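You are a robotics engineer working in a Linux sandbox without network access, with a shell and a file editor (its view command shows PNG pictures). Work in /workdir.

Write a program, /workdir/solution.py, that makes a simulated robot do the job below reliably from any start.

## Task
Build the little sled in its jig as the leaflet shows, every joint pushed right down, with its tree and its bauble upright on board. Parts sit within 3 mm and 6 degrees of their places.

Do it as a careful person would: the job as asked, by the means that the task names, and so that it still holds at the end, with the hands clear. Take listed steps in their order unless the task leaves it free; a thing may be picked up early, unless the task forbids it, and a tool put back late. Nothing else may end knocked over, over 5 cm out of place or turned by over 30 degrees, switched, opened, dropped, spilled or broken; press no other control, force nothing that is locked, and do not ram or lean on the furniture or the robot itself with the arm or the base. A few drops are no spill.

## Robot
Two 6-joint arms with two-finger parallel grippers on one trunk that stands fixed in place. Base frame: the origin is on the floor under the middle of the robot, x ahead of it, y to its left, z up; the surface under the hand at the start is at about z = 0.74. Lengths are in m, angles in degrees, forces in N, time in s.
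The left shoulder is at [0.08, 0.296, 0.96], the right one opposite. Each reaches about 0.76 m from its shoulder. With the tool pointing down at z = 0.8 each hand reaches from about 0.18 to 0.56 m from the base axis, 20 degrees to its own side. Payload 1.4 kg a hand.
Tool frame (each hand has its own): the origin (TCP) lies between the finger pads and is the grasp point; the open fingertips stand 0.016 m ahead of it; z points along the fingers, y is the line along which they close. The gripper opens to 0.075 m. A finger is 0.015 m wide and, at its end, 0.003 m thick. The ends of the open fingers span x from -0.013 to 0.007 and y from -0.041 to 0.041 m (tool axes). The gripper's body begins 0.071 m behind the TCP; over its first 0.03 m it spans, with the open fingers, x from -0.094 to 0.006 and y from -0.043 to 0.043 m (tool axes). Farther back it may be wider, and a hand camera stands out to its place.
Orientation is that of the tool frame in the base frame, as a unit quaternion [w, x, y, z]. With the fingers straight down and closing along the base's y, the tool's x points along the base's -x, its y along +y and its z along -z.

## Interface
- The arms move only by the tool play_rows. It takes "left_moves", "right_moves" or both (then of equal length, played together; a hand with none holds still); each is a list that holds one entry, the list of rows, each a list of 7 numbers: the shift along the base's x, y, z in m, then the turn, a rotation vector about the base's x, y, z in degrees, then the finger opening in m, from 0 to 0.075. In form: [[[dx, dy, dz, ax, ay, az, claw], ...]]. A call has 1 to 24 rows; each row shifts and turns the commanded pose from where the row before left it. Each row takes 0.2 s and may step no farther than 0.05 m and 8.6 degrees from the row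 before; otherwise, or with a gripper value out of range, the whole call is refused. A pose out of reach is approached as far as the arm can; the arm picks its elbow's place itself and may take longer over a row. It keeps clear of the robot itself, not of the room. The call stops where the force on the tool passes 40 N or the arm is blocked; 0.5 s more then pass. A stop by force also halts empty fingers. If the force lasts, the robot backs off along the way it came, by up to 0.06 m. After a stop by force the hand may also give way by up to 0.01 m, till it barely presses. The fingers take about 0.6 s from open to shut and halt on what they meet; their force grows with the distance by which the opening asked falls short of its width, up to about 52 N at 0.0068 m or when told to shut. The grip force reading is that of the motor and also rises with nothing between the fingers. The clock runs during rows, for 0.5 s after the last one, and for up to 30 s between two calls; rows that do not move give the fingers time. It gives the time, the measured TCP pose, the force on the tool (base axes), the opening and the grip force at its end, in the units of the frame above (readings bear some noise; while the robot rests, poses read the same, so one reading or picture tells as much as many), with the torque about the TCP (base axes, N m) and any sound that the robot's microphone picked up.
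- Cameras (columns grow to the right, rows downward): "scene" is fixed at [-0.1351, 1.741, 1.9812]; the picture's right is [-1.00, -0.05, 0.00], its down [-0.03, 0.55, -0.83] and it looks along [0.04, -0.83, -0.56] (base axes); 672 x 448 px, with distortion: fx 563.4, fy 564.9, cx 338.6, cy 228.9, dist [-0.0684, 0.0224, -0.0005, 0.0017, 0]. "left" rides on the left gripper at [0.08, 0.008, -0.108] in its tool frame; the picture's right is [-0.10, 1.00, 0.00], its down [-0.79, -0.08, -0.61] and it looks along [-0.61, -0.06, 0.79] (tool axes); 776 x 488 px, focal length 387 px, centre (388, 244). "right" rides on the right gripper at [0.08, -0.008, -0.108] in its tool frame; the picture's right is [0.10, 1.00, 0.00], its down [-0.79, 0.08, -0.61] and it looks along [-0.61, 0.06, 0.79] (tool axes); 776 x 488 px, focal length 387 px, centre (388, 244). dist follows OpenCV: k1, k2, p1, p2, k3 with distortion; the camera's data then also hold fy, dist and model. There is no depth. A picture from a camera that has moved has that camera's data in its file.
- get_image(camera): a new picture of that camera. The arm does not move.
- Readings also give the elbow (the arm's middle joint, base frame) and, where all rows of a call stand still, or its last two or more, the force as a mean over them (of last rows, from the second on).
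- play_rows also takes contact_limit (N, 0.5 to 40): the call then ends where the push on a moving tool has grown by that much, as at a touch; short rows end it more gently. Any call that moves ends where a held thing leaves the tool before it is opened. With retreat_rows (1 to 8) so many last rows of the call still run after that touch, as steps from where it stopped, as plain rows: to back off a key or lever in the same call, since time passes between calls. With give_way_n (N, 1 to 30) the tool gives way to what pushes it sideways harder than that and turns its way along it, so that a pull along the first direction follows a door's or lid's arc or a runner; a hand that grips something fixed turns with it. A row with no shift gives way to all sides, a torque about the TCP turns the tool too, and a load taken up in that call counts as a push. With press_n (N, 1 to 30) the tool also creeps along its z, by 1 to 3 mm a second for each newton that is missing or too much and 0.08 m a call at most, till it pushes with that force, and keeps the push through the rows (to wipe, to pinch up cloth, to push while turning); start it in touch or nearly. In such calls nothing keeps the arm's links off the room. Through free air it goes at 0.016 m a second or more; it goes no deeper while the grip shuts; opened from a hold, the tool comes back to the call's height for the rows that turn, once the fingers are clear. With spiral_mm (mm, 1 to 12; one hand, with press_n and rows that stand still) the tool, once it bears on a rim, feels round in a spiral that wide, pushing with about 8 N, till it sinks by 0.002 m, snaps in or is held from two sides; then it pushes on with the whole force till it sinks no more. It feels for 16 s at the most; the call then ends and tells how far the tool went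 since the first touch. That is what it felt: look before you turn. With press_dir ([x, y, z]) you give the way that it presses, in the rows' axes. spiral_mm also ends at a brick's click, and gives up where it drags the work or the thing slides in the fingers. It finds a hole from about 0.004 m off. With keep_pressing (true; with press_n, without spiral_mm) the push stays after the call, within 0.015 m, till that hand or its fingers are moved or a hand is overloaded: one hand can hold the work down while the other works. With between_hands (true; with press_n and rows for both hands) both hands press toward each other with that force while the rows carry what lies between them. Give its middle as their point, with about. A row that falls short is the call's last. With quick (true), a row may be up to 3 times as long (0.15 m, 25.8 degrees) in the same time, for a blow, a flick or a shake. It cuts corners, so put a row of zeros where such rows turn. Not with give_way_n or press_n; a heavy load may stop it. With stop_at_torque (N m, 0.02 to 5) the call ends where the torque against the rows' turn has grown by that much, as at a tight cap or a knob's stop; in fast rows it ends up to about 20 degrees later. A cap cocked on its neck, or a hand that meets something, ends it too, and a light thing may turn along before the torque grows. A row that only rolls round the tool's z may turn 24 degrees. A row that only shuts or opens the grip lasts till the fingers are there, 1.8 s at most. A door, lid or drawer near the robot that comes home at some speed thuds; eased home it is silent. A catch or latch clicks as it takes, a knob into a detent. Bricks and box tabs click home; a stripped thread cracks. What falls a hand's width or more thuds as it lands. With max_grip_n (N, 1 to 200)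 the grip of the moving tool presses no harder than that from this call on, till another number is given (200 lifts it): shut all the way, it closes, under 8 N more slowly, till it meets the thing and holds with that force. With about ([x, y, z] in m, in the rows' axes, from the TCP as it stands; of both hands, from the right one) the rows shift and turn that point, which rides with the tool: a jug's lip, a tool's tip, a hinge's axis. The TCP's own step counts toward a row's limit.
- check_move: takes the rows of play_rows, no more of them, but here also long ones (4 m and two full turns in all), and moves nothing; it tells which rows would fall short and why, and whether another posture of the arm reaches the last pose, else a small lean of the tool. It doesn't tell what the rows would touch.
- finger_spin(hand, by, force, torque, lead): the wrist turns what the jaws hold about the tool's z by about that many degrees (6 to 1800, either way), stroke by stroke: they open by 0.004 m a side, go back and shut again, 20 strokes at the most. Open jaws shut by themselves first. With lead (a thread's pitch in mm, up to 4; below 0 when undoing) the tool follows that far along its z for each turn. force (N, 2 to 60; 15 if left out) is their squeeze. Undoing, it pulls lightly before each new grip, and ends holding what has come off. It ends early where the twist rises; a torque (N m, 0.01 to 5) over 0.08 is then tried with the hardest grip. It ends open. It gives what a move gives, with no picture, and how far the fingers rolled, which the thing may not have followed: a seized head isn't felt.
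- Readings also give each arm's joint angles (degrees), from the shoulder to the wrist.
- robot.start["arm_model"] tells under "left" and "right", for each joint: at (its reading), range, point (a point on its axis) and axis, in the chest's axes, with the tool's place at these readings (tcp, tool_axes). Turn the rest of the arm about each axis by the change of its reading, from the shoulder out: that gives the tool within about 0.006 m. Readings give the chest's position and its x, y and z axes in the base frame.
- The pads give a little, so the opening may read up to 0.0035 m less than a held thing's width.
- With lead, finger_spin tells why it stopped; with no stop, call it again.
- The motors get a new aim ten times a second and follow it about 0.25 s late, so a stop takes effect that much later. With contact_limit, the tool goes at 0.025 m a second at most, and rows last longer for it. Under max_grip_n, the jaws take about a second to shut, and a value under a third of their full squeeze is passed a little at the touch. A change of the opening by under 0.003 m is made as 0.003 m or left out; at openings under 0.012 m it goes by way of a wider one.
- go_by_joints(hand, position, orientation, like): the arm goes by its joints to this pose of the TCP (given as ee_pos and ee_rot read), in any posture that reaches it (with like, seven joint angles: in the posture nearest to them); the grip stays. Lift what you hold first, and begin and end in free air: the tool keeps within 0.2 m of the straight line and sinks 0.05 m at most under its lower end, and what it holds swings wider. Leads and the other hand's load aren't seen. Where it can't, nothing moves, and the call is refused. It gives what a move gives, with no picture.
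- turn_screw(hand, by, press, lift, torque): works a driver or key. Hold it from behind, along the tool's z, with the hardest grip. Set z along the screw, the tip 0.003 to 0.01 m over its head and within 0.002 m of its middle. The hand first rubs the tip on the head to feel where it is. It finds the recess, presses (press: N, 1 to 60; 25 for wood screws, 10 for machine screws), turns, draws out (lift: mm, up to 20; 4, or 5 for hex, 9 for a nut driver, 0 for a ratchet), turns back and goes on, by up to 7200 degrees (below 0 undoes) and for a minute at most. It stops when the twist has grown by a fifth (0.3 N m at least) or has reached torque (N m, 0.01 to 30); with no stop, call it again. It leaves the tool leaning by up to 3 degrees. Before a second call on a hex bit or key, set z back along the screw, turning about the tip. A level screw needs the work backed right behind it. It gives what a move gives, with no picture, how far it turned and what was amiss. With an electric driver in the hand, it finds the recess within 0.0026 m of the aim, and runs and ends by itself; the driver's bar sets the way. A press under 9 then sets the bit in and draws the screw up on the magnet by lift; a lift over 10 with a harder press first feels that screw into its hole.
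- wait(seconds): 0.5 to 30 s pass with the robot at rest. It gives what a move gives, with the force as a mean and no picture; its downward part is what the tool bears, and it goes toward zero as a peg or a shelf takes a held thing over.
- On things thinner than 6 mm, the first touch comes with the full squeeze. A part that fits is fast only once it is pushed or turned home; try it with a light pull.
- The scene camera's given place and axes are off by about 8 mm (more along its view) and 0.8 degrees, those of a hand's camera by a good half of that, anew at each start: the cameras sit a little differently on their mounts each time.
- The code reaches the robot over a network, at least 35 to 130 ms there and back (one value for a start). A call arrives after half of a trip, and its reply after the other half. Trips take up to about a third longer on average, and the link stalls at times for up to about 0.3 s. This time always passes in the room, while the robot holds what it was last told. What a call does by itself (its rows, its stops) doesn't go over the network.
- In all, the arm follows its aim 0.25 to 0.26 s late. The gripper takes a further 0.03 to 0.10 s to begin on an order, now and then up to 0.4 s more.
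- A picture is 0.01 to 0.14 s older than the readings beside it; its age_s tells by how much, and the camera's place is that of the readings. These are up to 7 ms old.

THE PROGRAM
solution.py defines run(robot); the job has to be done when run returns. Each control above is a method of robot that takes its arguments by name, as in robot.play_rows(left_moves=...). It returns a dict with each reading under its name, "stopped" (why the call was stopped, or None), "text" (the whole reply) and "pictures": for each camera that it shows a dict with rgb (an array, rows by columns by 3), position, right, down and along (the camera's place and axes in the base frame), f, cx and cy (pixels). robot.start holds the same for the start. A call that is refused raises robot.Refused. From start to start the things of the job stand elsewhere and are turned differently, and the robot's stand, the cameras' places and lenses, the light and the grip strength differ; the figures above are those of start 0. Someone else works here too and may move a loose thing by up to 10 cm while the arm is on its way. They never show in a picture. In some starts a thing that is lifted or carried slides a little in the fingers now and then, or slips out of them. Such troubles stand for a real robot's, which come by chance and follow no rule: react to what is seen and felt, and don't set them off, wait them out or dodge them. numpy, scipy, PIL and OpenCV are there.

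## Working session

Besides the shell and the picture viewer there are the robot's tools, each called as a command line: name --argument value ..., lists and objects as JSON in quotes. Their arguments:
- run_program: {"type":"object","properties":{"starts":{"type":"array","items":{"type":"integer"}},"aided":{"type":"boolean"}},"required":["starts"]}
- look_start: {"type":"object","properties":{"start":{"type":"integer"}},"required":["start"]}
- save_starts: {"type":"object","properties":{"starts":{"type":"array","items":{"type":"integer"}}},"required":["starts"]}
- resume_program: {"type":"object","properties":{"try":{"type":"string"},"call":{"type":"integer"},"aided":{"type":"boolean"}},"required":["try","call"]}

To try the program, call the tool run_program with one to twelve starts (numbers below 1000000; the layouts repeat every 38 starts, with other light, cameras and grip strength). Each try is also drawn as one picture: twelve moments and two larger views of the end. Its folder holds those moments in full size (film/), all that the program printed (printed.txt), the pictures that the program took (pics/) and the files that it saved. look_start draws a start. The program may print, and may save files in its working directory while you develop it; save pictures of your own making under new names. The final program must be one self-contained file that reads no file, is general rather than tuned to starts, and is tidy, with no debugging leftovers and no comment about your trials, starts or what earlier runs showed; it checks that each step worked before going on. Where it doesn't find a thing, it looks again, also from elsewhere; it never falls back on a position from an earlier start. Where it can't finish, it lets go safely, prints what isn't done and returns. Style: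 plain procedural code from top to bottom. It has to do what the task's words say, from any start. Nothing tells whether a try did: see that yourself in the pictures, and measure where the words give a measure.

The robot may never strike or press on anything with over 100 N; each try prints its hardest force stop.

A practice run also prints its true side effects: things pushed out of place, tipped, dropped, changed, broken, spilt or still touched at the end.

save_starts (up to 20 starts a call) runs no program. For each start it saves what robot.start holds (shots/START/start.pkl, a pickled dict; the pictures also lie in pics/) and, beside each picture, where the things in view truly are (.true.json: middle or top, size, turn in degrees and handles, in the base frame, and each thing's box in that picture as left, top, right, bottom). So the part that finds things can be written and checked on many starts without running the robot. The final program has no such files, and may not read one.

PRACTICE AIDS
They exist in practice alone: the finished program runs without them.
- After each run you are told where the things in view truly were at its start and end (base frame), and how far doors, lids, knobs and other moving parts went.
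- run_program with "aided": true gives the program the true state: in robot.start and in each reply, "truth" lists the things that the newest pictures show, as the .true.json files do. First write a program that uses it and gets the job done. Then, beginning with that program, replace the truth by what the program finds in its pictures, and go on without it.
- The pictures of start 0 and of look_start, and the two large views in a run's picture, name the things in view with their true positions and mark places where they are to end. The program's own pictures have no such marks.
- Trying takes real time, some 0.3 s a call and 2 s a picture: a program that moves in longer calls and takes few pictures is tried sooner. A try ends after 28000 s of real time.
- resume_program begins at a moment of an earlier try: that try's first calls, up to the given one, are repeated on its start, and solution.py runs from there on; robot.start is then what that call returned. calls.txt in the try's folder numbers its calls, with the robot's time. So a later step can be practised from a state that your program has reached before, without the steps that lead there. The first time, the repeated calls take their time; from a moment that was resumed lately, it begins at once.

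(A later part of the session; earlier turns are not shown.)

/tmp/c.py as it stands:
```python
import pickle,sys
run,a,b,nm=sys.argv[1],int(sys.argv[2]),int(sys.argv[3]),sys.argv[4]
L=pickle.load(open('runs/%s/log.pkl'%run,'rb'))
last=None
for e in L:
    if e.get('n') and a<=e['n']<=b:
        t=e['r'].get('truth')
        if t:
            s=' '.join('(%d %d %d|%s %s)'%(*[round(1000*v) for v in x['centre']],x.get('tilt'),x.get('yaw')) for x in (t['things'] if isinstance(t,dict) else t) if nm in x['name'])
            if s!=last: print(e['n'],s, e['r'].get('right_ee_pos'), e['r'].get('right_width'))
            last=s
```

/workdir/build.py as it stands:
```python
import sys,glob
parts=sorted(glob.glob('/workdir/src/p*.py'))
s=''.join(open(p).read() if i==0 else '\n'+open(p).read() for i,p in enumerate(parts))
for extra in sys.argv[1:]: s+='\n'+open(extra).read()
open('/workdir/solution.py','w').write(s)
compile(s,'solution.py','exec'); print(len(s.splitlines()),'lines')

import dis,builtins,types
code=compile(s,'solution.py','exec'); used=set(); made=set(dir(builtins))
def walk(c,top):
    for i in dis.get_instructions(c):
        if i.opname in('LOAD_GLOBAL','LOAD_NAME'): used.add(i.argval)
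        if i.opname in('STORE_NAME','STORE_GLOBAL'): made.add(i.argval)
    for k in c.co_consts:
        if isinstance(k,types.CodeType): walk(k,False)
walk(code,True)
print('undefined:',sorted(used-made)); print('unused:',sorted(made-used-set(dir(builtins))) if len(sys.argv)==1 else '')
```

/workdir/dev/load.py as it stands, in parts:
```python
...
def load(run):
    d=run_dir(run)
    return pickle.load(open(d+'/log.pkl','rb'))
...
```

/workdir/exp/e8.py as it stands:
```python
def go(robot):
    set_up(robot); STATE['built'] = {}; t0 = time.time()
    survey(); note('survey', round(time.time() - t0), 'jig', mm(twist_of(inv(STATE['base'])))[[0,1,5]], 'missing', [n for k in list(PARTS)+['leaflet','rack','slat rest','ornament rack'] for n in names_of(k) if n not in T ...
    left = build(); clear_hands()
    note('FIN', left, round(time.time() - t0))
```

```bash
cd /workdir && python3 - <<'E'
import pickle
L=pickle.load(open('runs/067_start182/log.pkl','rb'))
for e in L:
    if e.get('n') and e['call']!='get_image':
        r=e['r']; t=[x for x in (r['truth']['things'] if isinstance(r['truth'],dict) else r['truth']) if 'tree' in x['name']] if 'truth' in r else []
        print(e['n'],e['call'][:5],r.get('right_joint angles'),[(x['centre'],x['tilt']) for x in t],r.get('stopped'))
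E
sed -n 1,247p src/p3_arms.py | awk '/^def wander/,/^def relax/' | head -90
```

```text
1 wait [56.6, 57.4, 0.0, 47.9, 73.1, 95.9, -95.2] [([0.393, 0.075, 0.86], 6)] None
727 play_ [56.5, 57.1, 0.0, 47.0, 74.0, 95.9, -95.6] [([0.393, 0.076, 0.866], 7)] None
728 play_ [56.6, 57.1, 0.0, 47.0, 74.0, 95.9, -95.5] [([0.393, 0.076, 0.866], 7)] None
731 play_ [56.5, 68.9, 0.0, 29.0, 84.8, 94.7, -95.5] [([0.394, 0.082, 0.844], 4)] None
732 play_ [56.4, 68.1, 0.0, 30.8, 83.9, 94.4, -95.8] [([0.393, 0.082, 0.844], 4)] None
733 play_ [56.3, 67.7, 0.0, 31.4, 83.4, 94.3, -95.7] [([0.393, 0.082, 0.844], 4)] None
734 play_ [56.3, 68.5, 0.0, 30.0, 84.5, 94.3, -95.6] [([0.393, 0.082, 0.844], 4)] None
735 play_ [56.3, 69.4, 0.0, 28.2, 85.5, 94.3, -95.6] [([0.393, 0.082, 0.844], 4)] None
736 play_ [56.3, 68.6, 0.0, 29.8, 84.5, 94.3, -95.5] [([0.393, 0.082, 0.844], 4)] None
737 play_ [56.3, 68.6, 0.0, 29.8, 84.5, 94.3, -95.5] [([0.393, 0.081, 0.844], 4)] None
740 play_ [56.3, 68.1, 0.0, 30.6, 84.1, 94.4, -95.8] [([0.393, 0.081, 0.844], 4)] None
741 play_ [56.3, 68.1, 0.0, 30.8, 84.1, 94.5, -95.6] [([0.393, 0.081, 0.844], 4)] None
742 play_ [56.3, 68.0, 0.0, 30.9, 84.1, 94.5, -95.6] [([0.393, 0.081, 0.844], 4)] None
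743 play_ [56.3, 67.6, 0.0, 31.8, 83.5, 94.5, -95.6] [([0.393, 0.081, 0.844], 4)] None
744 play_ [56.3, 67.1, 0.0, 32.8, 82.9, 94.5, -95.6] [([0.393, 0.08, 0.844], 4)] None
745 play_ [56.1, 68.8, 0.0, 29.5, 85.7, 94.3, -95.5] [([0.392, 0.078, 0.844], 4)] None
748 play_ [56.1, 68.9, 0.0, 29.2, 85.9, 94.3, -95.4] [([0.392, 0.078, 0.844], 4)] None
749 play_ [56.2, 68.7, 0.0, 29.6, 85.4, 94.4, -95.4] [([0.392, 0.077, 0.844], 4)] None
750 play_ [56.2, 69.3, 0.0, 28.5, 86.2, 94.4, -95.4] [([0.392, 0.078, 0.844], 4)] None
753 play_ [56.3, 67.8, 0.0, 30.8, 84.5, 94.0, -95.7] [([0.391, 0.08, 0.846], 5)] None
756 play_ [55.9, 68.9, 0.0, 29.0, 86.4, 93.6, -96.0] [([0.391, 0.076, 0.844], 5)] None
759 play_ [56.0, 68.3, 0.0, 29.9, 83.6, 93.2, -96.3] [([0.395, 0.084, 0.844], 6)] None
762 play_ [55.3, 69.0, 0.0, 28.5, 86.8, 91.8, -97.3] [([0.392, 0.077, 0.844], 7)] None
763 play_ [55.4, 66.8, 0.0, 32.1, 84.8, 91.9, -97.5] [([0.391, 0.076, 0.846], 7)] None
764 play_ [55.4, 66.8, 0.0, 32.1, 84.8, 91.9, -97.5] [([0.391, 0.076, 0.846], 7)] None
765 play_ [55.4, 64.8, 0.0, 35.4, 82.9, 91.8, -97.6] [([0.39, 0.075, 0.849], 7)] None
766 play_ [55.5, 60.1, 0.0, 35.5, 84.4, 92.0, -97.6] [([0.391, 0.075, 0.887], 8)] None
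def wander(hand, T):
    """By how much the grip's height strays from move to move at T: the straighter the arm, the more."""
    return MM / np.sin(np.radians(np.clip(rough_joints(hand, T)[0][2] + 76, 18, 90)))


def miss_of(hand, T):
    """How far the grip is from T; its height and its turn count less."""
    return norm(gap(ARMS[hand]["T"], T) * (1, 1, 0.6 * MM / wander(hand, T), 0.5 * MM, 0.5 * MM, 0.5 * MM))


def settle(hand, T, within=0.8 * MM, floor=-np.inf):
    """Glides to T and works off what the joints' friction leaves, more easily content with each try.
    It gives up once the grip has dipped under the floor's height."""
    for i in range(7):
        if miss_of(hand, T) < within * (1 + 0.2 * i) or i and ARMS[hand]["T"][2, 3] < floor:
            break
        chance = 2 * (wander(hand, T) - MM)
        stopped = nudge(hand, shifted(T, 0.6 * UP * np.clip(ARMS[hand]["T"][2, 3] - T[2, 3], -chance, chance)))
        if stopped:
            return stopped
    return None


def loaded_aim(hand, T, force, point):
    """The command under which the arm, held at T, bears on a point with a force (both in the world frame)."""
    bias, q = ARMS[hand]["bias"], posture_for(hand, T)
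    frames = STATE["base"] @ pose(bias[SHIFT]) @ joint_frames(hand, q + joint_errors(hand, q, bias))[:6]
    torque = (np.cross(point - frames[:, :3, 3], force) * np.einsum("ijk,ik->ij", frames[:, :3, :3], JOINT_AXES)).sum(1)
    return joint_frames(hand, q + np.degrees(torque / STIFFNESS) * (1 + FLEX))[-1]


def relax(hand):
```

```bash
cd /workdir && python3 build.py dev/aid.py exp/e8.py
```

```text
2496 lines
undefined: []
unused: 
```

run_program --starts '[184,185,186,187,189,156,157]' --aided true

```text
start 184: the program ran to its end; ended at 932 s after 831 calls; force stops 0; side effects: none; picture: runs/069_start184/film.png
truly, at the start (base frame, m): sled runner middle [0.436, 0.234, 0.778], turned -93.0 degrees; sled runner middle [0.434, 0.189, 0.778], turned -93.0 degrees; cross bearer middle [0.636, 0.184, 0.756], turned 62.0 degrees; cross bearer middle [0.436, 0.419, 0.756], turned 180.0 degrees; backrest middle [0.515, 0.312, 0.784], turned -93.0 degrees; narrow slat middle [0.358, -0.047, 0.756], turned -105.0 degrees; narrow slat middle [0.327, -0.163, 0.756], turned -105.0 degrees; wide slat middle [0.343, -0.105, 0.756], turned -105.0 degrees; tow bar middle [0.62, 0.005, 0.748], turned -69.0 degrees; small bauble middle [0.574, -0.021, 0.772], turned 37.0 degrees; mini yarn tree middle [0.628, -0.207, 0.777], turned -34.0 degrees; slotted rack middle [0.448, 0.273, 0.745], turned -93.0 degrees; green mailer left front ear middle [0.305, -0.463, 0.741], turned to -0.0 degrees (shut 90.0, open 0.0); green mailer left outer wall middle [0.375, -0.445, 0.741], turned to -0.0 degrees (shut 90.0, open 0.0); green mailer left wall top middle [0.375, -0.41, 0.741], turned to -0.0 degrees (shut 90.0, open 0.0); green mailer left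 inner wall middle [0.375, -0.376, 0.741], turned to -0.0 degrees (shut 90.0, open 0.0)
truly, at the end (base frame, m): sled runner middle [0.457, 0.12, 0.782], turned -90.0 degrees; sled runner middle [0.457, 0.04, 0.782], turned -90.0 degrees; cross bearer middle [0.522, 0.08, 0.794], turned 90.0 degrees; cross bearer middle [0.417, 0.08, 0.794], turned 90.0 degrees; backrest middle [0.56, 0.08, 0.818], turned -90.0 degrees; narrow slat middle [0.47, 0.038, 0.803], turned -90.0 degrees; narrow slat middle [0.47, 0.122, 0.803], turned -90.0 degrees; wide slat middle [0.47, 0.08, 0.803], turned -90.0 degrees; tow bar middle [0.354, 0.079, 0.805], turned 89.0 degrees; small bauble middle [0.49, 0.08, 0.835], turned -3.0 degrees; mini yarn tree middle [0.442, 0.08, 0.834], turned -4.0 degrees; green mailer left front ear middle [0.305, -0.463, 0.741], turned to -0.0 degrees (shut 90.0, open 0.0); green mailer left wall top middle [0.375, -0.41, 0.741], turned to -0.0 degrees (shut 90.0, open 0.0); green mailer left outer wall middle [0.375, -0.445, 0.741], turned to -0.0 degrees (shut 90.0, open 0.0); green mailer left inner wall middle [0.375, -0.376, 0.741], turned to -0.0 degrees (shut 90.0, open 0.0); clear dome middle [0.387, 0.58, 0.777], turned -90.0 degrees
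truly, parts that move: green mailer left front ear turns from 90 (shut) to 0 (open) degrees: -0 at the start, -0 to -0 on the way, -0 at the end; green mailer left outer wall turns from 90 (shut) to 0 (open) degrees: -0 at the start, -0 to -0 on the way, -0 at the end; green mailer left wall top turns from 90 (shut) to 0 (open) degrees: -0 at the start, -0 to -0 on the way, -0 at the end; green mailer left inner wall turns from 90 (shut) to 0 (open) degrees: -0 at the start, -0 to -0 on the way, -0 at the end; green mailer front wall turns from 90 (shut) to 0 (open) degrees: -0 at the start, -0 to -0 on the way, -0 at the end; green mailer left back ear turns from 90 (shut) to 0 (open) degrees: 0 at the start, 0 to 0 on the way, 0 at the end; green mailer left lid wing turns from 90 (shut) to 0 (open) degrees: 0 at the start, 0 to 0 on the way, 0 at the end; green mailer lid turns from 90 (shut) to 0 (open) degrees: -0 at the start, -0 to -0 on the way, -0 at the end

start 185: the program ran to its end; ended at 973 s after 859 calls; force stops 0; side effects: none; picture: runs/069_start185/film.png
truly, at the start (base frame, m): sled runner middle [0.401, 0.351, 0.778], turned -89.0 degrees; sled runner middle [0.401, 0.306, 0.778], turned -89.0 degrees; cross bearer middle [0.248, 0.238, 0.756], turned -85.0 degrees; cross bearer middle [0.49, 0.273, 0.756], turned 0.0 degrees; backrest middle [0.475, 0.434, 0.784], turned -89.0 degrees; narrow slat middle [0.296, 0.071, 0.756], turned -80.0 degrees; narrow slat middle [0.317, -0.047, 0.756], turned -80.0 degrees; wide slat middle [0.307, 0.012, 0.756], turned -80.0 degrees; tow bar middle [0.35, -0.185, 0.748], turned 17.0 degrees; small bauble middle [0.573, 0.007, 0.772], turned -29.0 degrees; mini yarn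 tree middle [0.592, -0.094, 0.777], turned -93.0 degrees; green mailer left front ear middle [0.255, -0.363, 0.741], turned to -0.0 degrees (shut 90.0, open 0.0); green mailer left outer wall middle [0.325, -0.345, 0.741], turned to -0.0 degrees (shut 90.0, open 0.0); green mailer left wall top middle [0.325, -0.31, 0.741], turned to -0.0 degrees (shut 90.0, open 0.0); green mailer middle [0.325, -0.48, 0.741], turned -90.0 degrees; green mailer front wall middle [0.253, -0.48, 0.741], turned to -0.0 degrees (shut 90.0, open 0.0)
truly, at the end (base frame, m): sled runner middle [0.407, 0.22, 0.782], turned -90.0 degrees; sled runner middle [0.407, 0.141, 0.782], turned -90.0 degrees; cross bearer middle [0.367, 0.18, 0.794], turned -90.0 degrees; cross bearer middle [0.472, 0.18, 0.795], turned -90.0 degrees; backrest middle [0.509, 0.18, 0.818], turned -90.0 degrees; narrow slat middle [0.42, 0.138, 0.804], turned -90.0 degrees; narrow slat middle [0.42, 0.222, 0.805], turned -90.0 degrees; wide slat middle [0.42, 0.18, 0.804], turned -90.0 degrees; tow bar middle [0.304, 0.181, 0.805], turned -90.0 degrees; small bauble middle [0.44, 0.18, 0.836], turned 22.0 degrees; mini yarn tree middle [0.392, 0.18, 0.834], turned -68.0 degrees; green mailer left front ear middle [0.255, -0.363, 0.741], turned to -0.0 degrees (shut 90.0, open 0.0); green mailer front wall middle [0.253, -0.48, 0.741], turned to -0.0 degrees (shut 90.0, open 0.0); green mailer middle [0.325, -0.48, 0.741], turned -90.0 degrees; green mailer left outer wall middle [0.325, -0.345, 0.741], turned to -0.0 degrees (shut 90.0, open 0.0); slotted rack middle [0.41, 0.391, 0.745], turned -89.0 degrees
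truly, parts that move: green mailer left front ear turns from 90 (shut) to 0 (open) degrees: -0 at the start, -0 to -0 on the way, -0 at the end; green mailer left outer wall turns from 90 (shut) to 0 (open) degrees: -0 at the start, -0 to -0 on the way, -0 at the end; green mailer left wall top turns from 90 (shut) to 0 (open) degrees: -0 at the start, -0 to -0 on the way, -0 at the end; green mailer front wall turns from 90 (shut) to 0 (open) degrees: -0 at the start, -0 to -0 on the way, -0 at the end; green mailer left back ear turns from 90 (shut) to 0 (open) degrees: 0 at the start, 0 to 0 on the way, 0 at the end; green mailer left lid wing turns from 90 (shut) to 0 (open) degrees: 0 at the start, 0 to 0 on the way, 0 at the end; green mailer back wall turns from 90 (shut) to 0 (open) degrees: -0 at the start, -0 to -0 on the way, -0 at the end; green mailer lid turns from 90 (shut) to 0 (open) degrees: -0 at the start, -0 to -0 on the way, -0 at the end

start 186: the program ran to its end; ended at 979 s after 854 calls; force stops 0; side effects: none; picture: runs/069_start186/film.png
truly, at the start (base frame, m): sled runner middle [0.437, 0.245, 0.778], turned -90.0 degrees; sled runner middle [0.437, 0.2, 0.778], turned -90.0 degrees; cross bearer middle [0.265, 0.252, 0.756], turned -59.0 degrees; cross bearer middle [0.606, 0.188, 0.756], turned 79.0 degrees; backrest middle [0.512, 0.327, 0.784], turned -90.0 degrees; narrow slat middle [0.325, -0.073, 0.756], turned -64.0 degrees; narrow slat middle [0.378, -0.18, 0.756], turned -64.0 degrees; wide slat middle [0.352, -0.127, 0.756], turned -64.0 degrees; tow bar middle [0.662, -0.19, 0.748], turned 28.0 degrees; small bauble middle [0.619, -0.034, 0.757], turned -64.0 degrees; mini yarn tree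 middle [0.524, -0.112, 0.783], turned -79.0 degrees; slotted rack middle [0.447, 0.285, 0.745], turned -90.0 degrees; green mailer left front ear middle [0.305, -0.463, 0.741], turned to -0.0 degrees (shut 90.0, open 0.0); green mailer left outer wall middle [0.375, -0.445, 0.741], turned to -0.0 degrees (shut 90.0, open 0.0); green mailer left wall top middle [0.375, -0.41, 0.741], turned to -0.0 degrees (shut 90.0, open 0.0); green mailer left inner wall middle [0.375, -0.376, 0.741], turned to -0.0 degrees (shut 90.0, open 0.0)
truly, at the end (base frame, m): sled runner middle [0.457, 0.12, 0.782], turned -90.0 degrees; sled runner middle [0.457, 0.04, 0.782], turned -90.0 degrees; cross bearer middle [0.417, 0.08, 0.794], turned -90.0 degrees; cross bearer middle [0.522, 0.08, 0.794], turned 90.0 degrees; backrest middle [0.559, 0.08, 0.818], turned -90.0 degrees; narrow slat middle [0.47, 0.038, 0.804], turned -90.0 degrees; narrow slat middle [0.469, 0.122, 0.804], turned -90.0 degrees; wide slat middle [0.47, 0.08, 0.803], turned -90.0 degrees; tow bar middle [0.354, 0.079, 0.804], turned 89.0 degrees; small bauble middle [0.489, 0.08, 0.835], turned -85.0 degrees; mini yarn tree middle [0.442, 0.08, 0.834], turned -35.0 degrees; green mailer left front ear middle [0.305, -0.463, 0.741], turned to -0.0 degrees (shut 90.0, open 0.0); green mailer left wall top middle [0.375, -0.41, 0.741], turned to -0.0 degrees (shut 90.0, open 0.0); green mailer left outer wall middle [0.375, -0.445, 0.741], turned to -0.0 degrees (shut 90.0, open 0.0); green mailer left inner wall middle [0.375, -0.376, 0.741], turned to -0.0 degrees (shut 90.0, open 0.0); clear dome middle [0.387, 0.58, 0.777], turned -90.0 degrees
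truly, parts that move: green mailer left front ear turns from 90 (shut) to 0 (open) degrees: -0 at the start, -0 to -0 on the way, -0 at the end; green mailer left outer wall turns from 90 (shut) to 0 (open) degrees: -0 at the start, -0 to -0 on the way, -0 at the end; green mailer left wall top turns from 90 (shut) to 0 (open) degrees: -0 at the start, -0 to -0 on the way, -0 at the end; green mailer left inner wall turns from 90 (shut) to 0 (open) degrees: -0 at the start, -0 to -0 on the way, -0 at the end; green mailer front wall turns from 90 (shut) to 0 (open) degrees: -0 at the start, -0 to -0 on the way, -0 at the end; green mailer left back ear turns from 90 (shut) to 0 (open) degrees: 0 at the start, 0 to 0 on the way, 0 at the end; green mailer left lid wing turns from 90 (shut) to 0 (open) degrees: 0 at the start, 0 to 0 on the way, 0 at the end

start 187: the program ran to its end; ended at 800 s after 775 calls; force stops 0; side effects: none; picture: runs/069_start187/film.png
truly, at the start (base frame, m): sled runner middle [0.463, 0.231, 0.778], turned -87.0 degrees; sled runner middle [0.465, 0.186, 0.778], turned -87.0 degrees; cross bearer middle [0.29, 0.126, 0.756], turned 123.0 degrees; cross bearer middle [0.454, 0.313, 0.76], turned -87.0 degrees; backrest middle [0.534, 0.317, 0.784], turned -87.0 degrees; narrow slat middle [0.337, -0.051, 0.756], turned -82.0 degrees; narrow slat middle [0.355, -0.17, 0.756], turned -82.0 degrees; wide slat middle [0.346, -0.11, 0.756], turned -82.0 degrees; tow bar middle [0.605, 0.072, 0.748], turned 92.0 degrees; small bauble middle [0.586, -0.131, 0.772], turned 46.0 degrees; mini yarn tree middle [0.512, -0.226, 0.777], turned -11.0 degrees; clear dome middle [0.387, 0.58, 0.777], turned -90.0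 degrees; slat rest middle [0.346, -0.11, 0.746], turned -82.0 degrees; ornament rack middle [0.522, -0.12, 0.748], turned -90.0 degrees; name board middle [0.537, 0.54, 0.763], turned -90.0 degrees; big bauble cap middle [0.527, 0.625, 0.756], turned -90.0 degrees
truly, at the end (base frame, m): sled runner middle [0.457, 0.12, 0.782], turned -90.0 degrees; sled runner middle [0.457, 0.041, 0.782], turned -90.0 degrees; cross bearer middle [0.522, 0.08, 0.794], turned 90.0 degrees; cross bearer middle [0.417, 0.08, 0.794], turned -90.0 degrees; backrest middle [0.56, 0.08, 0.818], turned -90.0 degrees; narrow slat middle [0.47, 0.038, 0.803], turned -90.0 degrees; narrow slat middle [0.47, 0.122, 0.803], turned -90.0 degrees; wide slat middle [0.47, 0.08, 0.803], turned -90.0 degrees; tow bar middle [0.355, 0.081, 0.804], turned -90.0 degrees; small bauble middle [0.49, 0.081, 0.835], turned 45.0 degrees; mini yarn tree middle [0.442, 0.08, 0.834], turned 61.0 degrees; green mailer left front ear middle [0.305, -0.463, 0.741], turned to -0.0 degrees (shut 90.0, open 0.0); green mailer left wall top middle [0.375, -0.41, 0.741], turned to -0.0 degrees (shut 90.0, open 0.0); green mailer left outer wall middle [0.375, -0.445, 0.741], turned to -0.0 degrees (shut 90.0, open 0.0); green mailer left inner wall middle [0.375, -0.376, 0.741], turned to -0.0 degrees (shut 90.0, open 0.0); clear dome middle [0.387, 0.58, 0.777], turned -90.0 degrees
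truly, parts that move: green mailer left front ear turns from 90 (shut) to 0 (open) degrees: -0 at the start, -0 to -0 on the way, -0 at the end; green mailer left wall top turns from 90 (shut) to 0 (open) degrees: -0 at the start, -0 to -0 on the way, -0 at the end; green mailer left outer wall turns from 90 (shut) to 0 (open) degrees: -0 at the start, -0 to -0 on the way, -0 at the end; green mailer left inner wall turns from 90 (shut) to 0 (open) degrees: -0 at the start, -0 to -0 on the way, -0 at the end; green mailer left back ear turns from 90 (shut) to 0 (open) degrees: 0 at the start, 0 to 0 on the way, 0 at the end; green mailer left lid wing turns from 90 (shut) to 0 (open) degrees: 0 at the start, 0 to 0 on the way, 0 at the end; green mailer front wall turns from 90 (shut) to 0 (open) degrees: -0 at the start, -0 to -0 on the way, -0 at the end

start 189: the program ran to its end; ended at 886 s after 840 calls; force stops 0; side effects: none; picture: runs/069_start189/film.png
truly, at the start (base frame, m): sled runner middle [0.383, 0.293, 0.778], turned -87.0 degrees; sled runner middle [0.386, 0.249, 0.778], turned -87.0 degrees; cross bearer middle [0.542, 0.308, 0.756], turned -90.0 degrees; cross bearer middle [0.217, 0.204, 0.756], turned -102.0 degrees; backrest middle [0.454, 0.38, 0.784], turned -87.0 degrees; narrow slat middle [0.315, -0.051, 0.756], turned -102.0 degrees; narrow slat middle [0.29, -0.168, 0.756], turned -102.0 degrees; wide slat middle [0.302, -0.11, 0.756], turned -102.0 degrees; tow bar middle [0.516, -0.221, 0.748], turned 24.0 degrees; small bauble middle [0.471, 0.046, 0.77], turned 177.0 degrees; mini yarn tree middle [0.519, -0.149, 0.777], turned 115.0 degrees; slat rest middle [0.302, -0.11, 0.746], turned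 -102.0 degrees; slotted rack middle [0.391, 0.334, 0.745], turned -87.0 degrees; ornament rack middle [0.453, -0.056, 0.748], turned -93.0 degrees; green mailer left inner wall middle [0.325, -0.326, 0.741], turned to -0.0 degrees (shut 90.0, open 0.0); green mailer left wall top middle [0.325, -0.36, 0.741], turned to -0.0 degrees (shut 90.0, open 0.0)
truly, at the end (base frame, m): sled runner middle [0.407, 0.17, 0.782], turned -90.0 degrees; sled runner middle [0.407, 0.09, 0.782], turned -90.0 degrees; cross bearer middle [0.472, 0.13, 0.794], turned 90.0 degrees; cross bearer middle [0.367, 0.13, 0.794], turned 90.0 degrees; backrest middle [0.509, 0.13, 0.818], turned -90.0 degrees; narrow slat middle [0.419, 0.088, 0.803], turned -90.0 degrees; narrow slat middle [0.419, 0.172, 0.803], turned -90.0 degrees; wide slat middle [0.419, 0.13, 0.803], turned -90.0 degrees; tow bar middle [0.304, 0.128, 0.804], turned 89.0 degrees; small bauble middle [0.439, 0.13, 0.835], turned 0.0 degrees; mini yarn tree middle [0.391, 0.13, 0.834], turned 115.0 degrees; green mailer left front ear middle [0.255, -0.413, 0.741], turned to -0.0 degrees (shut 90.0, open 0.0); green mailer left outer wall middle [0.325, -0.395, 0.741], turned to -0.0 degrees (shut 90.0, open 0.0); green mailer left wall top middle [0.325, -0.36, 0.741], turned to -0.0 degrees (shut 90.0, open 0.0); green mailer left back ear middle [0.395, -0.413, 0.741], turned to 0.0 degrees (shut 90.0, open 0.0); green mailer left inner wall middle [0.325, -0.326, 0.741], turned to -0.0 degrees (shut 90.0, open 0.0)
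truly, parts that move: green mailer left inner wall turns from 90 (shut) to 0 (open) degrees: -0 at the start, -0 to -0 on the way, -0 at the end; green mailer left wall top turns from 90 (shut) to 0 (open) degrees: -0 at the start, -0 to -0 on the way, -0 at the end; green mailer left outer wall turns from 90 (shut) to 0 (open) degrees: -0 at the start, -0 to -0 on the way, -0 at the end; green mailer left front ear turns from 90 (shut) to 0 (open) degrees: -0 at the start, -0 to -0 on the way, -0 at the end; green mailer left back ear turns from 90 (shut) to 0 (open) degrees: 0 at the start, 0 to 0 on the way, 0 at the end; green mailer left lid wing turns from 90 (shut) to 0 (open) degrees: 0 at the start, 0 to 0 on the way, 0 at the end

start 156: the program ran to its end; ended at 1288 s after 1147 calls; force stops 0; side effects: none; picture: runs/069_start156/film.png
truly, at the start (base frame, m): sled runner middle [0.488, 0.242, 0.778], turned -82.0 degrees; sled runner middle [0.494, 0.198, 0.778], turned -82.0 degrees; cross bearer middle [0.465, 0.417, 0.756], turned -147.0 degrees; cross bearer middle [0.668, 0.224, 0.756], turned -82.0 degrees; backrest middle [0.552, 0.334, 0.784], turned -82.0 degrees; narrow slat middle [0.397, -0.031, 0.756], turned -86.0 degrees; narrow slat middle [0.405, -0.151, 0.756], turned -86.0 degrees; wide slat middle [0.401, -0.091, 0.756], turned -86.0 degrees; tow bar middle [0.679, -0.219, 0.748], turned -89.0 degrees; small bauble middle [0.66, -0.141, 0.772], turned 2.0 degrees; mini yarn tree middle [0.601, -0.261, 0.75], turned 8.0 degrees; green mailer left front ear middle [0.355, -0.463, 0.741], turned to -0.0 degrees (shut 90.0, open 0.0); green mailer left outer wall middle [0.425, -0.445, 0.741],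 turned to -0.0 degrees (shut 90.0, open 0.0); green mailer left wall top middle [0.425, -0.41, 0.741], turned to -0.0 degrees (shut 90.0, open 0.0); green mailer left inner wall middle [0.425, -0.376, 0.741], turned to -0.0 degrees (shut 90.0, open 0.0); green mailer front wall middle [0.353, -0.58, 0.741], turned to -0.0 degrees (shut 90.0, open 0.0)
truly, at the end (base frame, m): sled runner middle [0.507, 0.12, 0.782], turned -90.0 degrees; sled runner middle [0.507, 0.041, 0.782], turned -90.0 degrees; cross bearer middle [0.468, 0.081, 0.794], turned 90.0 degrees; cross bearer middle [0.573, 0.081, 0.794], turned -90.0 degrees; backrest middle [0.608, 0.08, 0.819], turned -90.0 degrees; narrow slat middle [0.52, 0.038, 0.804], turned -90.0 degrees; narrow slat middle [0.52, 0.123, 0.804], turned -90.0 degrees; wide slat middle [0.52, 0.081, 0.803], turned -90.0 degrees; tow bar middle [0.405, 0.081, 0.804], turned -90.0 degrees; small bauble middle [0.54, 0.081, 0.835], turned 1.0 degrees; mini yarn tree middle [0.492, 0.081, 0.834], turned 118.0 degrees; green mailer left front ear middle [0.355, -0.463, 0.741], turned to -0.0 degrees (shut 90.0, open 0.0); green mailer left wall top middle [0.425, -0.41, 0.741], turned to -0.0 degrees (shut 90.0, open 0.0); green mailer left outer wall middle [0.425, -0.445, 0.741], turned to -0.0 degrees (shut 90.0, open 0.0); green mailer left inner wall middle [0.425, -0.376, 0.741], turned to -0.0 degrees (shut 90.0, open 0.0); clear dome middle [0.437, 0.58, 0.777], turned -90.0 degrees
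truly, parts that move: green mailer left front ear turns from 90 (shut) to 0 (open) degrees: -0 at the start, -0 to -0 on the way, -0 at the end; green mailer left outer wall turns from 90 (shut) to 0 (open) degrees: -0 at the start, -0 to -0 on the way, -0 at the end; green mailer left wall top turns from 90 (shut) to 0 (open) degrees: -0 at the start, -0 to -0 on the way, -0 at the end; green mailer left inner wall turns from 90 (shut) to 0 (open) degrees: -0 at the start, -0 to -0 on the way, -0 at the end; green mailer front wall turns from 90 (shut) to 0 (open) degrees: -0 at the start, -0 to -0 on the way, -0 at the end; green mailer left back ear turns from 90 (shut) to 0 (open) degrees: 0 at the start, 0 to 0 on the way, 0 at the end; green mailer left lid wing turns from 90 (shut) to 0 (open) degrees: 0 at the start, 0 to 0 on the way, 0 at the end

start 157: the program ran to its end; ended at 878 s after 771 calls; force stops 0; side effects: none; picture: runs/069_start157/film.png
truly, at the start (base frame, m): sled runner middle [0.518, 0.235, 0.778], turned -95.0 degrees; sled runner middle [0.514, 0.191, 0.778], turned -95.0 degrees; cross bearer middle [0.349, 0.226, 0.756], turned 99.0 degrees; cross bearer middle [0.521, 0.317, 0.76], turned -95.0 degrees; backrest middle [0.6, 0.31, 0.784], turned -95.0 degrees; narrow slat middle [0.366, -0.053, 0.756], turned -98.0 degrees; narrow slat middle [0.348, -0.172, 0.756], turned -98.0 degrees; wide slat middle [0.357, -0.112, 0.756], turned -98.0 degrees; tow bar middle [0.66, -0.25, 0.748], turned 180.0 degrees; small bauble middle [0.617, -0.108, 0.772], turned 11.0 degrees; mini yarn tree middle [0.418, -0.264, 0.777], turned -12.0 degrees; slat rest middle [0.357, -0.112, 0.746], turned -98.0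 degrees; clear dome middle [0.387, 0.58, 0.777], turned -90.0 degrees; ornament rack middle [0.522, -0.12, 0.748], turned -90.0 degrees; green mailer left inner wall middle [0.375, -0.376, 0.741], turned to -0.0 degrees (shut 90.0, open 0.0); green mailer left wall top middle [0.375, -0.41, 0.741], turned to -0.0 degrees (shut 90.0, open 0.0)
truly, at the end (base frame, m): sled runner middle [0.457, 0.12, 0.782], turned -90.0 degrees; sled runner middle [0.457, 0.04, 0.782], turned -90.0 degrees; cross bearer middle [0.522, 0.08, 0.794], turned 90.0 degrees; cross bearer middle [0.417, 0.08, 0.794], turned 90.0 degrees; backrest middle [0.56, 0.08, 0.818], turned -90.0 degrees; narrow slat middle [0.469, 0.038, 0.804], turned -90.0 degrees; narrow slat middle [0.469, 0.122, 0.803], turned -90.0 degrees; wide slat middle [0.469, 0.08, 0.803], turned -90.0 degrees; tow bar middle [0.355, 0.08, 0.805], turned -90.0 degrees; small bauble middle [0.489, 0.08, 0.836], turned 21.0 degrees; mini yarn tree middle [0.441, 0.08, 0.834], turned -136.0 degrees; green mailer left front ear middle [0.305, -0.463, 0.741], turned to -0.0 degrees (shut 90.0, open 0.0); green mailer left wall top middle [0.375, -0.41, 0.741], turned to -0.0 degrees (shut 90.0, open 0.0); green mailer left outer wall middle [0.375, -0.445, 0.741], turned to -0.0 degrees (shut 90.0, open 0.0); green mailer left inner wall middle [0.375, -0.376, 0.741], turned to -0.0 degrees (shut 90.0, open 0.0); green mailer left back ear middle [0.445, -0.463, 0.741], turned to 0.0 degrees (shut 90.0, open 0.0)
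truly, parts that move: green mailer left inner wall turns from 90 (shut) to 0 (open) degrees: -0 at the start, -0 to -0 on the way, -0 at the end; green mailer left wall top turns from 90 (shut) to 0 (open) degrees: -0 at the start, -0 to -0 on the way, -0 at the end; green mailer left front ear turns from 90 (shut) to 0 (open) degrees: -0 at the start, -0 to -0 on the way, -0 at the end; green mailer left outer wall turns from 90 (shut) to 0 (open) degrees: -0 at the start, -0 to -0 on the way, -0 at the end; green mailer left back ear turns from 90 (shut) to 0 (open) degrees: 0 at the start, 0 to 0 on the way, 0 at the end; green mailer left lid wing turns from 90 (shut) to 0 (open) degrees: 0 at the start, 0 to 0 on the way, 0 at the end
```

```bash
cd /workdir; for s in 184 185 186 187 189 156 157; do echo "== $s"; grep -h "TROUBLE\|FAULT\|FIN\|again\|SEARCH\|poke \(left\|right\)\|travel\| lean " runs/069_start$s/notes.txt | cut -c1-150; grep " true " runs/069_start$s/notes.txt | tail -1; done
```

```text
== 184
277 FAULT [] ['bearer 1']
284 FAULT [] ['bearer 1']
284 bearer 1 again ('left', '1.5')
715 lean 0.69 [0.8 -0.2 0.2 -0.9 -0.1 0.1]
831 FIN [] 1772
829 true rr(-0.1 -0.0 0.4|1) rr(-0.1 0.0 0.4|0) br(-0.5 0.0 0.0|1) br(-0.5 0.0 0.0|0) bt(0.5 0.0 -0.0|1) nt(-0.0 0.0 0.0|0) nt(-0.0 -0.0 0.0|0) wt(-0.0 0.0 0.0|0) tr(-0.5 -1.0 1.0|2) be(-0.0 0.0 -0.5|0) te(-0.0 0.0 0.5|0)
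== 185
577 TROUBLE badly held
600 TROUBLE moved
607 SEARCH [-74.8 -19.7 -0.1 -2.9 -1.3 179.9]
702 lean 0.72 [0.6 0.1 0.1 0.3 -0.4 -0.1]
761 FAULT [] ['narrow slat 1', 'narrow slat 2']
769 FAULT [] ['narrow slat 1', 'narrow slat 2']
769 narrow slat 1 again ('left', '1.5')
859 FIN [] 1779
857 true rr(-0.1 -0.0 0.4|0) rr(-0.1 1.0 0.4|1) br(-0.5 -0.0 0.0|3) br(-0.5 -0.0 1.0|1) bt(-0.5 -0.0 -0.0|0) nt(-0.0 -0.0 1.0|1) nt(-0.0 -0.0 2.0|2) wt(-0.0 -0.0 1.0|1) tr(-0.5 1.0 1.0|1) be(-0.0 -0.0 0.5|1) te(-0.0 -0.0 0.5|1)
== 186
620 lean 0.54 [-1.2 -0.0 0.2 1.0 0.5 0.0]
666 FAULT [] ['narrow slat 2']
778 TROUBLE badly held
854 FIN [] 1746
851 true rr(-0.1 -0.0 0.4|0) rr(-0.1 0.0 0.4|1) br(-0.5 0.0 0.0|1) br(-0.5 0.0 0.0|1) bt(-0.5 0.0 -0.0|1) nt(-0.0 0.0 1.0|1) nt(-1.0 -0.0 1.0|1) wt(-0.0 0.0 0.0|0) tr(-0.5 -1.0 0.0|0) be(-1.0 0.0 -0.5|3) te(-0.0 0.0 0.5|0)
== 187
686 lean 0.65 [0.7 -0.1 -1.2 -0.3 -0.8 0.0]
775 FIN [] 1609
772 true rr(-0.1 -0.0 0.4|0) rr(-0.1 1.0 0.4|1) br(-0.5 0.0 0.0|1) br(-0.5 0.0 0.0|0) bt(0.5 0.0 -0.0|0) nt(-0.0 0.0 0.0|0) nt(-0.0 -0.0 0.0|0) wt(-0.0 0.0 0.0|0) tr(0.5 1.0 0.0|2) be(-0.0 1.0 -0.5|2) te(-0.0 0.0 0.5|0)
== 189
320 FAULT [] ['bearer 1']
326 FAULT [] ['bearer 1']
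326 bearer 1 again ('left', '0.9')
724 FAULT [] ['tow bar']
750 lean 0.60 [0.8 -0.2 -0.5 0.1 2.5 0.0]
840 FIN [] 1710
838 true rr(-0.1 0.0 0.4|0) rr(-0.1 -0.0 0.4|0) br(-0.5 0.0 0.0|3) br(-0.5 0.0 0.0|0) bt(-0.5 0.0 -0.0|0) nt(-1.0 -0.0 0.0|0) nt(-1.0 -0.0 0.0|0) wt(-1.0 0.0 0.0|0) tr(-0.5 -2.0 0.0|0) be(-1.0 0.0 -0.5|3) te(-1.0 0.0 0.5|0)
== 156
567 backrest poke left 35 2.77 0
643 backrest poke left 35 2.56 23.3
693 FAULT [] ['narrow slat 1', 'narrow slat 2']
699 FAULT [] ['narrow slat 1']
699 narrow slat 1 again ('left', '2.5')
871 lean 0.35 [-0.0 0.1 0.1 0.3 1.4 -1.4]
914 FAULT ['tree'] ['narrow slat 2']
922 FAULT ['tree'] ['narrow slat 2']
950 lean 0.61 [0.8 0.1 -0.8 -0.5 2.0 0.0]
985 lean 0.82 [0.7 0.3 0.2 1.2 -0.3 -0.8]
1053 FAULT [] ['narrow slat 2', 'narrow slat 1']
1053 narrow slat 2 again ('left', '2.1')
1147 FIN [] 2251
1144 true rr(-0.1 -0.0 0.4|0) rr(-0.1 1.0 0.4|2) br(0.5 1.0 0.0|2) br(0.5 1.0 0.0|1) bt(-1.5 0.0 1.0|2) nt(0.0 0.0 1.0|1) nt(0.0 1.0 1.0|1) wt(0.0 1.0 0.0|0) tr(0.5 1.0 0.0|1) be(0.0 1.0 -0.5|1) te(-0.0 1.0 0.5|0)
== 157
664 lean 0.61 [-0.5 0.2 0.4 -0.1 0.2 0.0]
771 FIN [] 1692
768 true rr(-0.1 -0.0 0.4|1) rr(-0.1 0.0 0.4|0) br(-0.5 0.0 0.0|4) br(-0.5 0.0 0.0|1) bt(0.5 0.0 -0.0|0) nt(-1.0 0.0 1.0|0) nt(-1.0 -0.0 0.0|0) wt(-1.0 0.0 0.0|0) tr(0.5 0.0 1.0|1) be(-1.0 0.0 0.5|1) te(-1.0 0.0 0.5|0)
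```

```bash
cd /workdir; awk '$1>=820 && $1<=950' runs/069_start156/notes.txt | grep -v " sled \| true " | cut -c1-105 | head -40; python3 /tmp/c.py 069_start156 865 915 "mini yarn tree" | awk '{print $1,$2,$3,$4,$5,$NF}' | tr '\n' ';'; echo; grep " sled " runs/069_start185/notes.txt | tail -3 | sed -E 's/r2.*(b2\()/\1/; s/r1\([^)]*\)//'| cut -c1-420; grep -h " true " runs/05[45]_*/notes.txt runs/06[39]_*/notes.txt | grep "be(" | grep -o "br([^)]*)" | sed -E 's/.*\|//' | sort | uniq -c
```

```text
822    drive [1.6 -0.5 -3.5] 1 [-0.1 0.2 10.4] [-0.4 0.5 -0.4] [-0.5 -0.0 0.8] [-0.1 0.3 0.2] [-0.1 -0.3 
825    drive [3.4 -0.9 -5.2] 1 [0.3 0.0 10.1] [-0.3 0.2 -0.3] [-0.0 -0.4 0.8] [-0.1 0.3 0.2] [0.3 -0.7 0.
828    drive [4.6 -1.3 -7.1] 1 [0.4 -0.3 9.4] [-0.6 0.2 -0.1] [0.0 -0.6 0.8] [-0.1 0.3 0.2] [0.3 -0.9 0.0
831    drive [6.0 -1.4 -9.3] 1 [0.4 -0.5 5.5] [-0.4 0.3 -0.1] [0.1 -0.7 0.8] [-0.1 0.3 0.2] [0.4 -0.9 0.0
834    drive [6.0 -1.0 -9.3] 1 [0.5 -0.4 1.3] [-0.5 0.2 0.1] [0.0 -0.7 0.8] [-0.1 0.3 0.2] [0.3 -0.9 0.1]
837    drive [6.0 -0.6 -9.3] 1 [0.4 -0.5 -0.5] [-0.1 0.1 0.1] [-0.0 -1.0 0.7] [-0.1 0.3 0.2] [0.3 -1.1 -0
840    drive [9.8 0.1 -15.1] 1 [0.4 -0.4 -1.0] [-0.7 0.1 0.0] [0.3 -1.1 -0.0] [-0.1 0.3 0.2] [0.3 -1.3 -0
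848 tree plan ('right', True, '13.5', '28') [-41.8 0.0 86.4 -0.0 -80.0 -0.0]
852 pick tree 0.56 [-0.5 -0.4 -0.2 -1.5 -0.5 -1.4] [-7.8 -3.4 50.5 1.8 -0.8 0.9]
854 pick tree 0.57 [-0.3 -0.4 -0.1 -1.6 -0.5 -1.3] [-5.1 -4.9 19.8 0.3 -0.1 -0.1]
858 pick tree 0.60 [-0.4 -0.5 -0.1 -1.6 -0.5 -1.5] [1.0 0.3 2.0 0.0 -0.5 0.0]
862 width 0.0261 28.4 [-2.2 -0.0 -2.1 -0.5 0.6 -0.1]
871 lean 0.35 [-0.0 0.1 0.1 0.3 1.4 -1.4]
871 held tree 0.42 [12.9 -0.4 7.6 0.6 -26.5 -0.5]
874 over tree 0.23 miss [3.5 -0.9 -1.8 -0.4 -0.9 0.6]
883 over tree 0.19 miss [-0.5 -2.1 -1.5 -0.7 0.5 -0.5]
889 over tree 0.26 miss [-0.3 -0.0 -0.5 -0.4 0.4 0.3]
893 down [0.9 0.2 9.6 0.4 -0.1 -0.2] 4
895    feel [0.0 0.0 1.5] [1.2 0.5 8.6] [0.3 -0.6 0.1] [-0.1 -0.4 -0.0] [0.4 -0.2 0.4] [0.3 -0.6 -0.7] 0.
897    drive [0.0 0.0 0.0] 1 [1.7 0.6 8.6] [0.3 -1.0 -0.4] [0.0 -0.3 0.1] [0.4 -0.2 0.3] [0.3 -0.7 -0.7] 
900    drive [-0.9 -0.3 -2.0] 5 [-5.0 -3.9 1.6] [-0.7 0.7 0.0] [-0.2 -0.3 -0.1] [-0.1 -0.4 0.1] [0.2 -0.4
903    drive [1.0 1.0 -2.0] 5 [-0.2 1.9 -1.1] [0.7 0.0 0.1] [-0.2 0.1 -0.3] [-0.1 -0.0 0.5] [0.2 0.0 -0.7
906    drive [0.1 -1.0 -2.0] 5 [0.1 0.3 -1.1] [0.2 -0.1 -0.1] [-0.0 -0.0 -0.2] [0.0 0.0 0.5] [0.0 0.1 -0.
914 FAULT ['tree'] ['narrow slat 2']
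922 FAULT ['tree'] ['narrow slat 2']
922 guess tree 0.567
933 guess tree 1.18
933 tree plan ('left', False, '17.4', '28') [-205.5 174.8 22.2 -11.8 -9.9 -99.5]
936 pick tree 0.49 [-1.7 0.8 1.0 0.1 -0.6 0.8] [0.9 2.3 44.7 -0.4 0.5 -0.8]
938 pick tree 0.50 [-0.1 0.9 1.3 0.1 -0.7 0.2] [-0.8 0.1 22.3 0.3 0.1 0.6]
942 pick tree 0.53 [0.1 0.6 1.3 0.1 -0.7 0.5] [-0.9 -0.4 0.1 -0.2 -0.4 -0.3]
943 width 0.0261 28.4 [-0.4 -0.2 0.9 -0.2 -0.6 -0.5]
950 lean 0.61 [0.8 0.1 -0.8 -0.5 2.0 0.0]
950 held tree 0.61 [0.8 0.1 -0.8 -0.0 2.0 0.0]
865 (597 -262 790|102 9.0) 0.0261;866 (597 -262 790|101 9.0) 0.0261;867 (559 41 925|14 119.0) 0.0261;868 (491 82 866|3 120.0) 0.0261;872 (495 80 851|28 119.0) 0.0261;875 (492 79 849|29 118.0) 0.0261;876 (493 81 851|29 118.0) 0.0261;877 (493 79 847|29 118.0) 0.0261;878 (493 79 849|29 118.0) 0.0261;879 (495 81 855|29 117.0) 0.0261;881 (493 80 852|29 117.0) 0.0261;884 (493 80 850|29 118.0) 0.0258;885 (493 80 851|29 118.0) 0.0258;886 (494 81 854|29 118.0) 0.0258;887 (493 81 853|29 118.0) 0.0258;890 (493 81 851|29 118.0) 0.0258;891 (493 81 849|28 118.0) 0.0258;893 (494 82 850|28 118.0) 0.0258;898 (489 78 842|30 118.0) 0.0258;901 (493 83 840|29 118.0) 0.0258;904 (493 81 840|29 118.0) 0.0258;908 (525 82 817|101 86.0) 0.0378;
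769 sled  b2(-0.3 0.6 -0.3 -0.2 0.4 0.2|0.8) wt(-0.2 0.5 0.1 0.6 -0.6 -0.3|1.0) n1(0.2 0.6 2.0 0.3 -2.4 0.0|0.9) n2(-0.6 0.2 2.5 -0.0 -2.9 -0.0|0.9) bt(0.0 0.4 -0.6 -0.1 0.1 -0.1|0.9) tr(0.2 0.8 -0.0 -0.8 -0.1 0.6|0.8) te(-0.2 0.5 -0.1 0.2 -0.6 -0.0|0.8)
808 sled  b2(-0.4 0.5 -0.1 -0.2 1.1 0.2|0.8) wt(0.1 0.5 0.4 0.5 -0.5 -0.3|1.0) n2(0.1 0.1 0.8 0.0 -0.7 -0.1|0.9) bt(-0.1 0.4 -0.5 0.0 0.1 0.0|0.9) tr(0.1 1.0 -0.1 -0.7 0.1 0.6|0.8) te(0.2 0.7 0.0 0.5 -0.7 0.1|0.8) n1(0.4 0.6 0.2 0.1 -0.2 0.0|0.9)
857 sled  b2(-0.2 0.3 -0.3 -0.3 1.1 0.1|0.8) wt(0.2 0.5 0.2 0.5 -0.4 -0.2|0.9) n2(0.1 0.1 0.9 0.0 -1.0 -0.1|0.9) bt(0.1 0.4 -0.6 -0.0 0.1 0.0|0.9) tr(0.1 0.7 -0.0 -0.7 0.0 0.5|0.8) te(0.1 0.5 0.0 0.6 -0.6 0.0|0.8) n1(0.4 0.5 0.4 0.0 -0.5 -0.1|0.9) be(0.6 -0.3 0.2 -0.1 0.5 -0.0|0.4)
     20 0)
     29 1)
     20 2)
      5 3)
      1 4)
```

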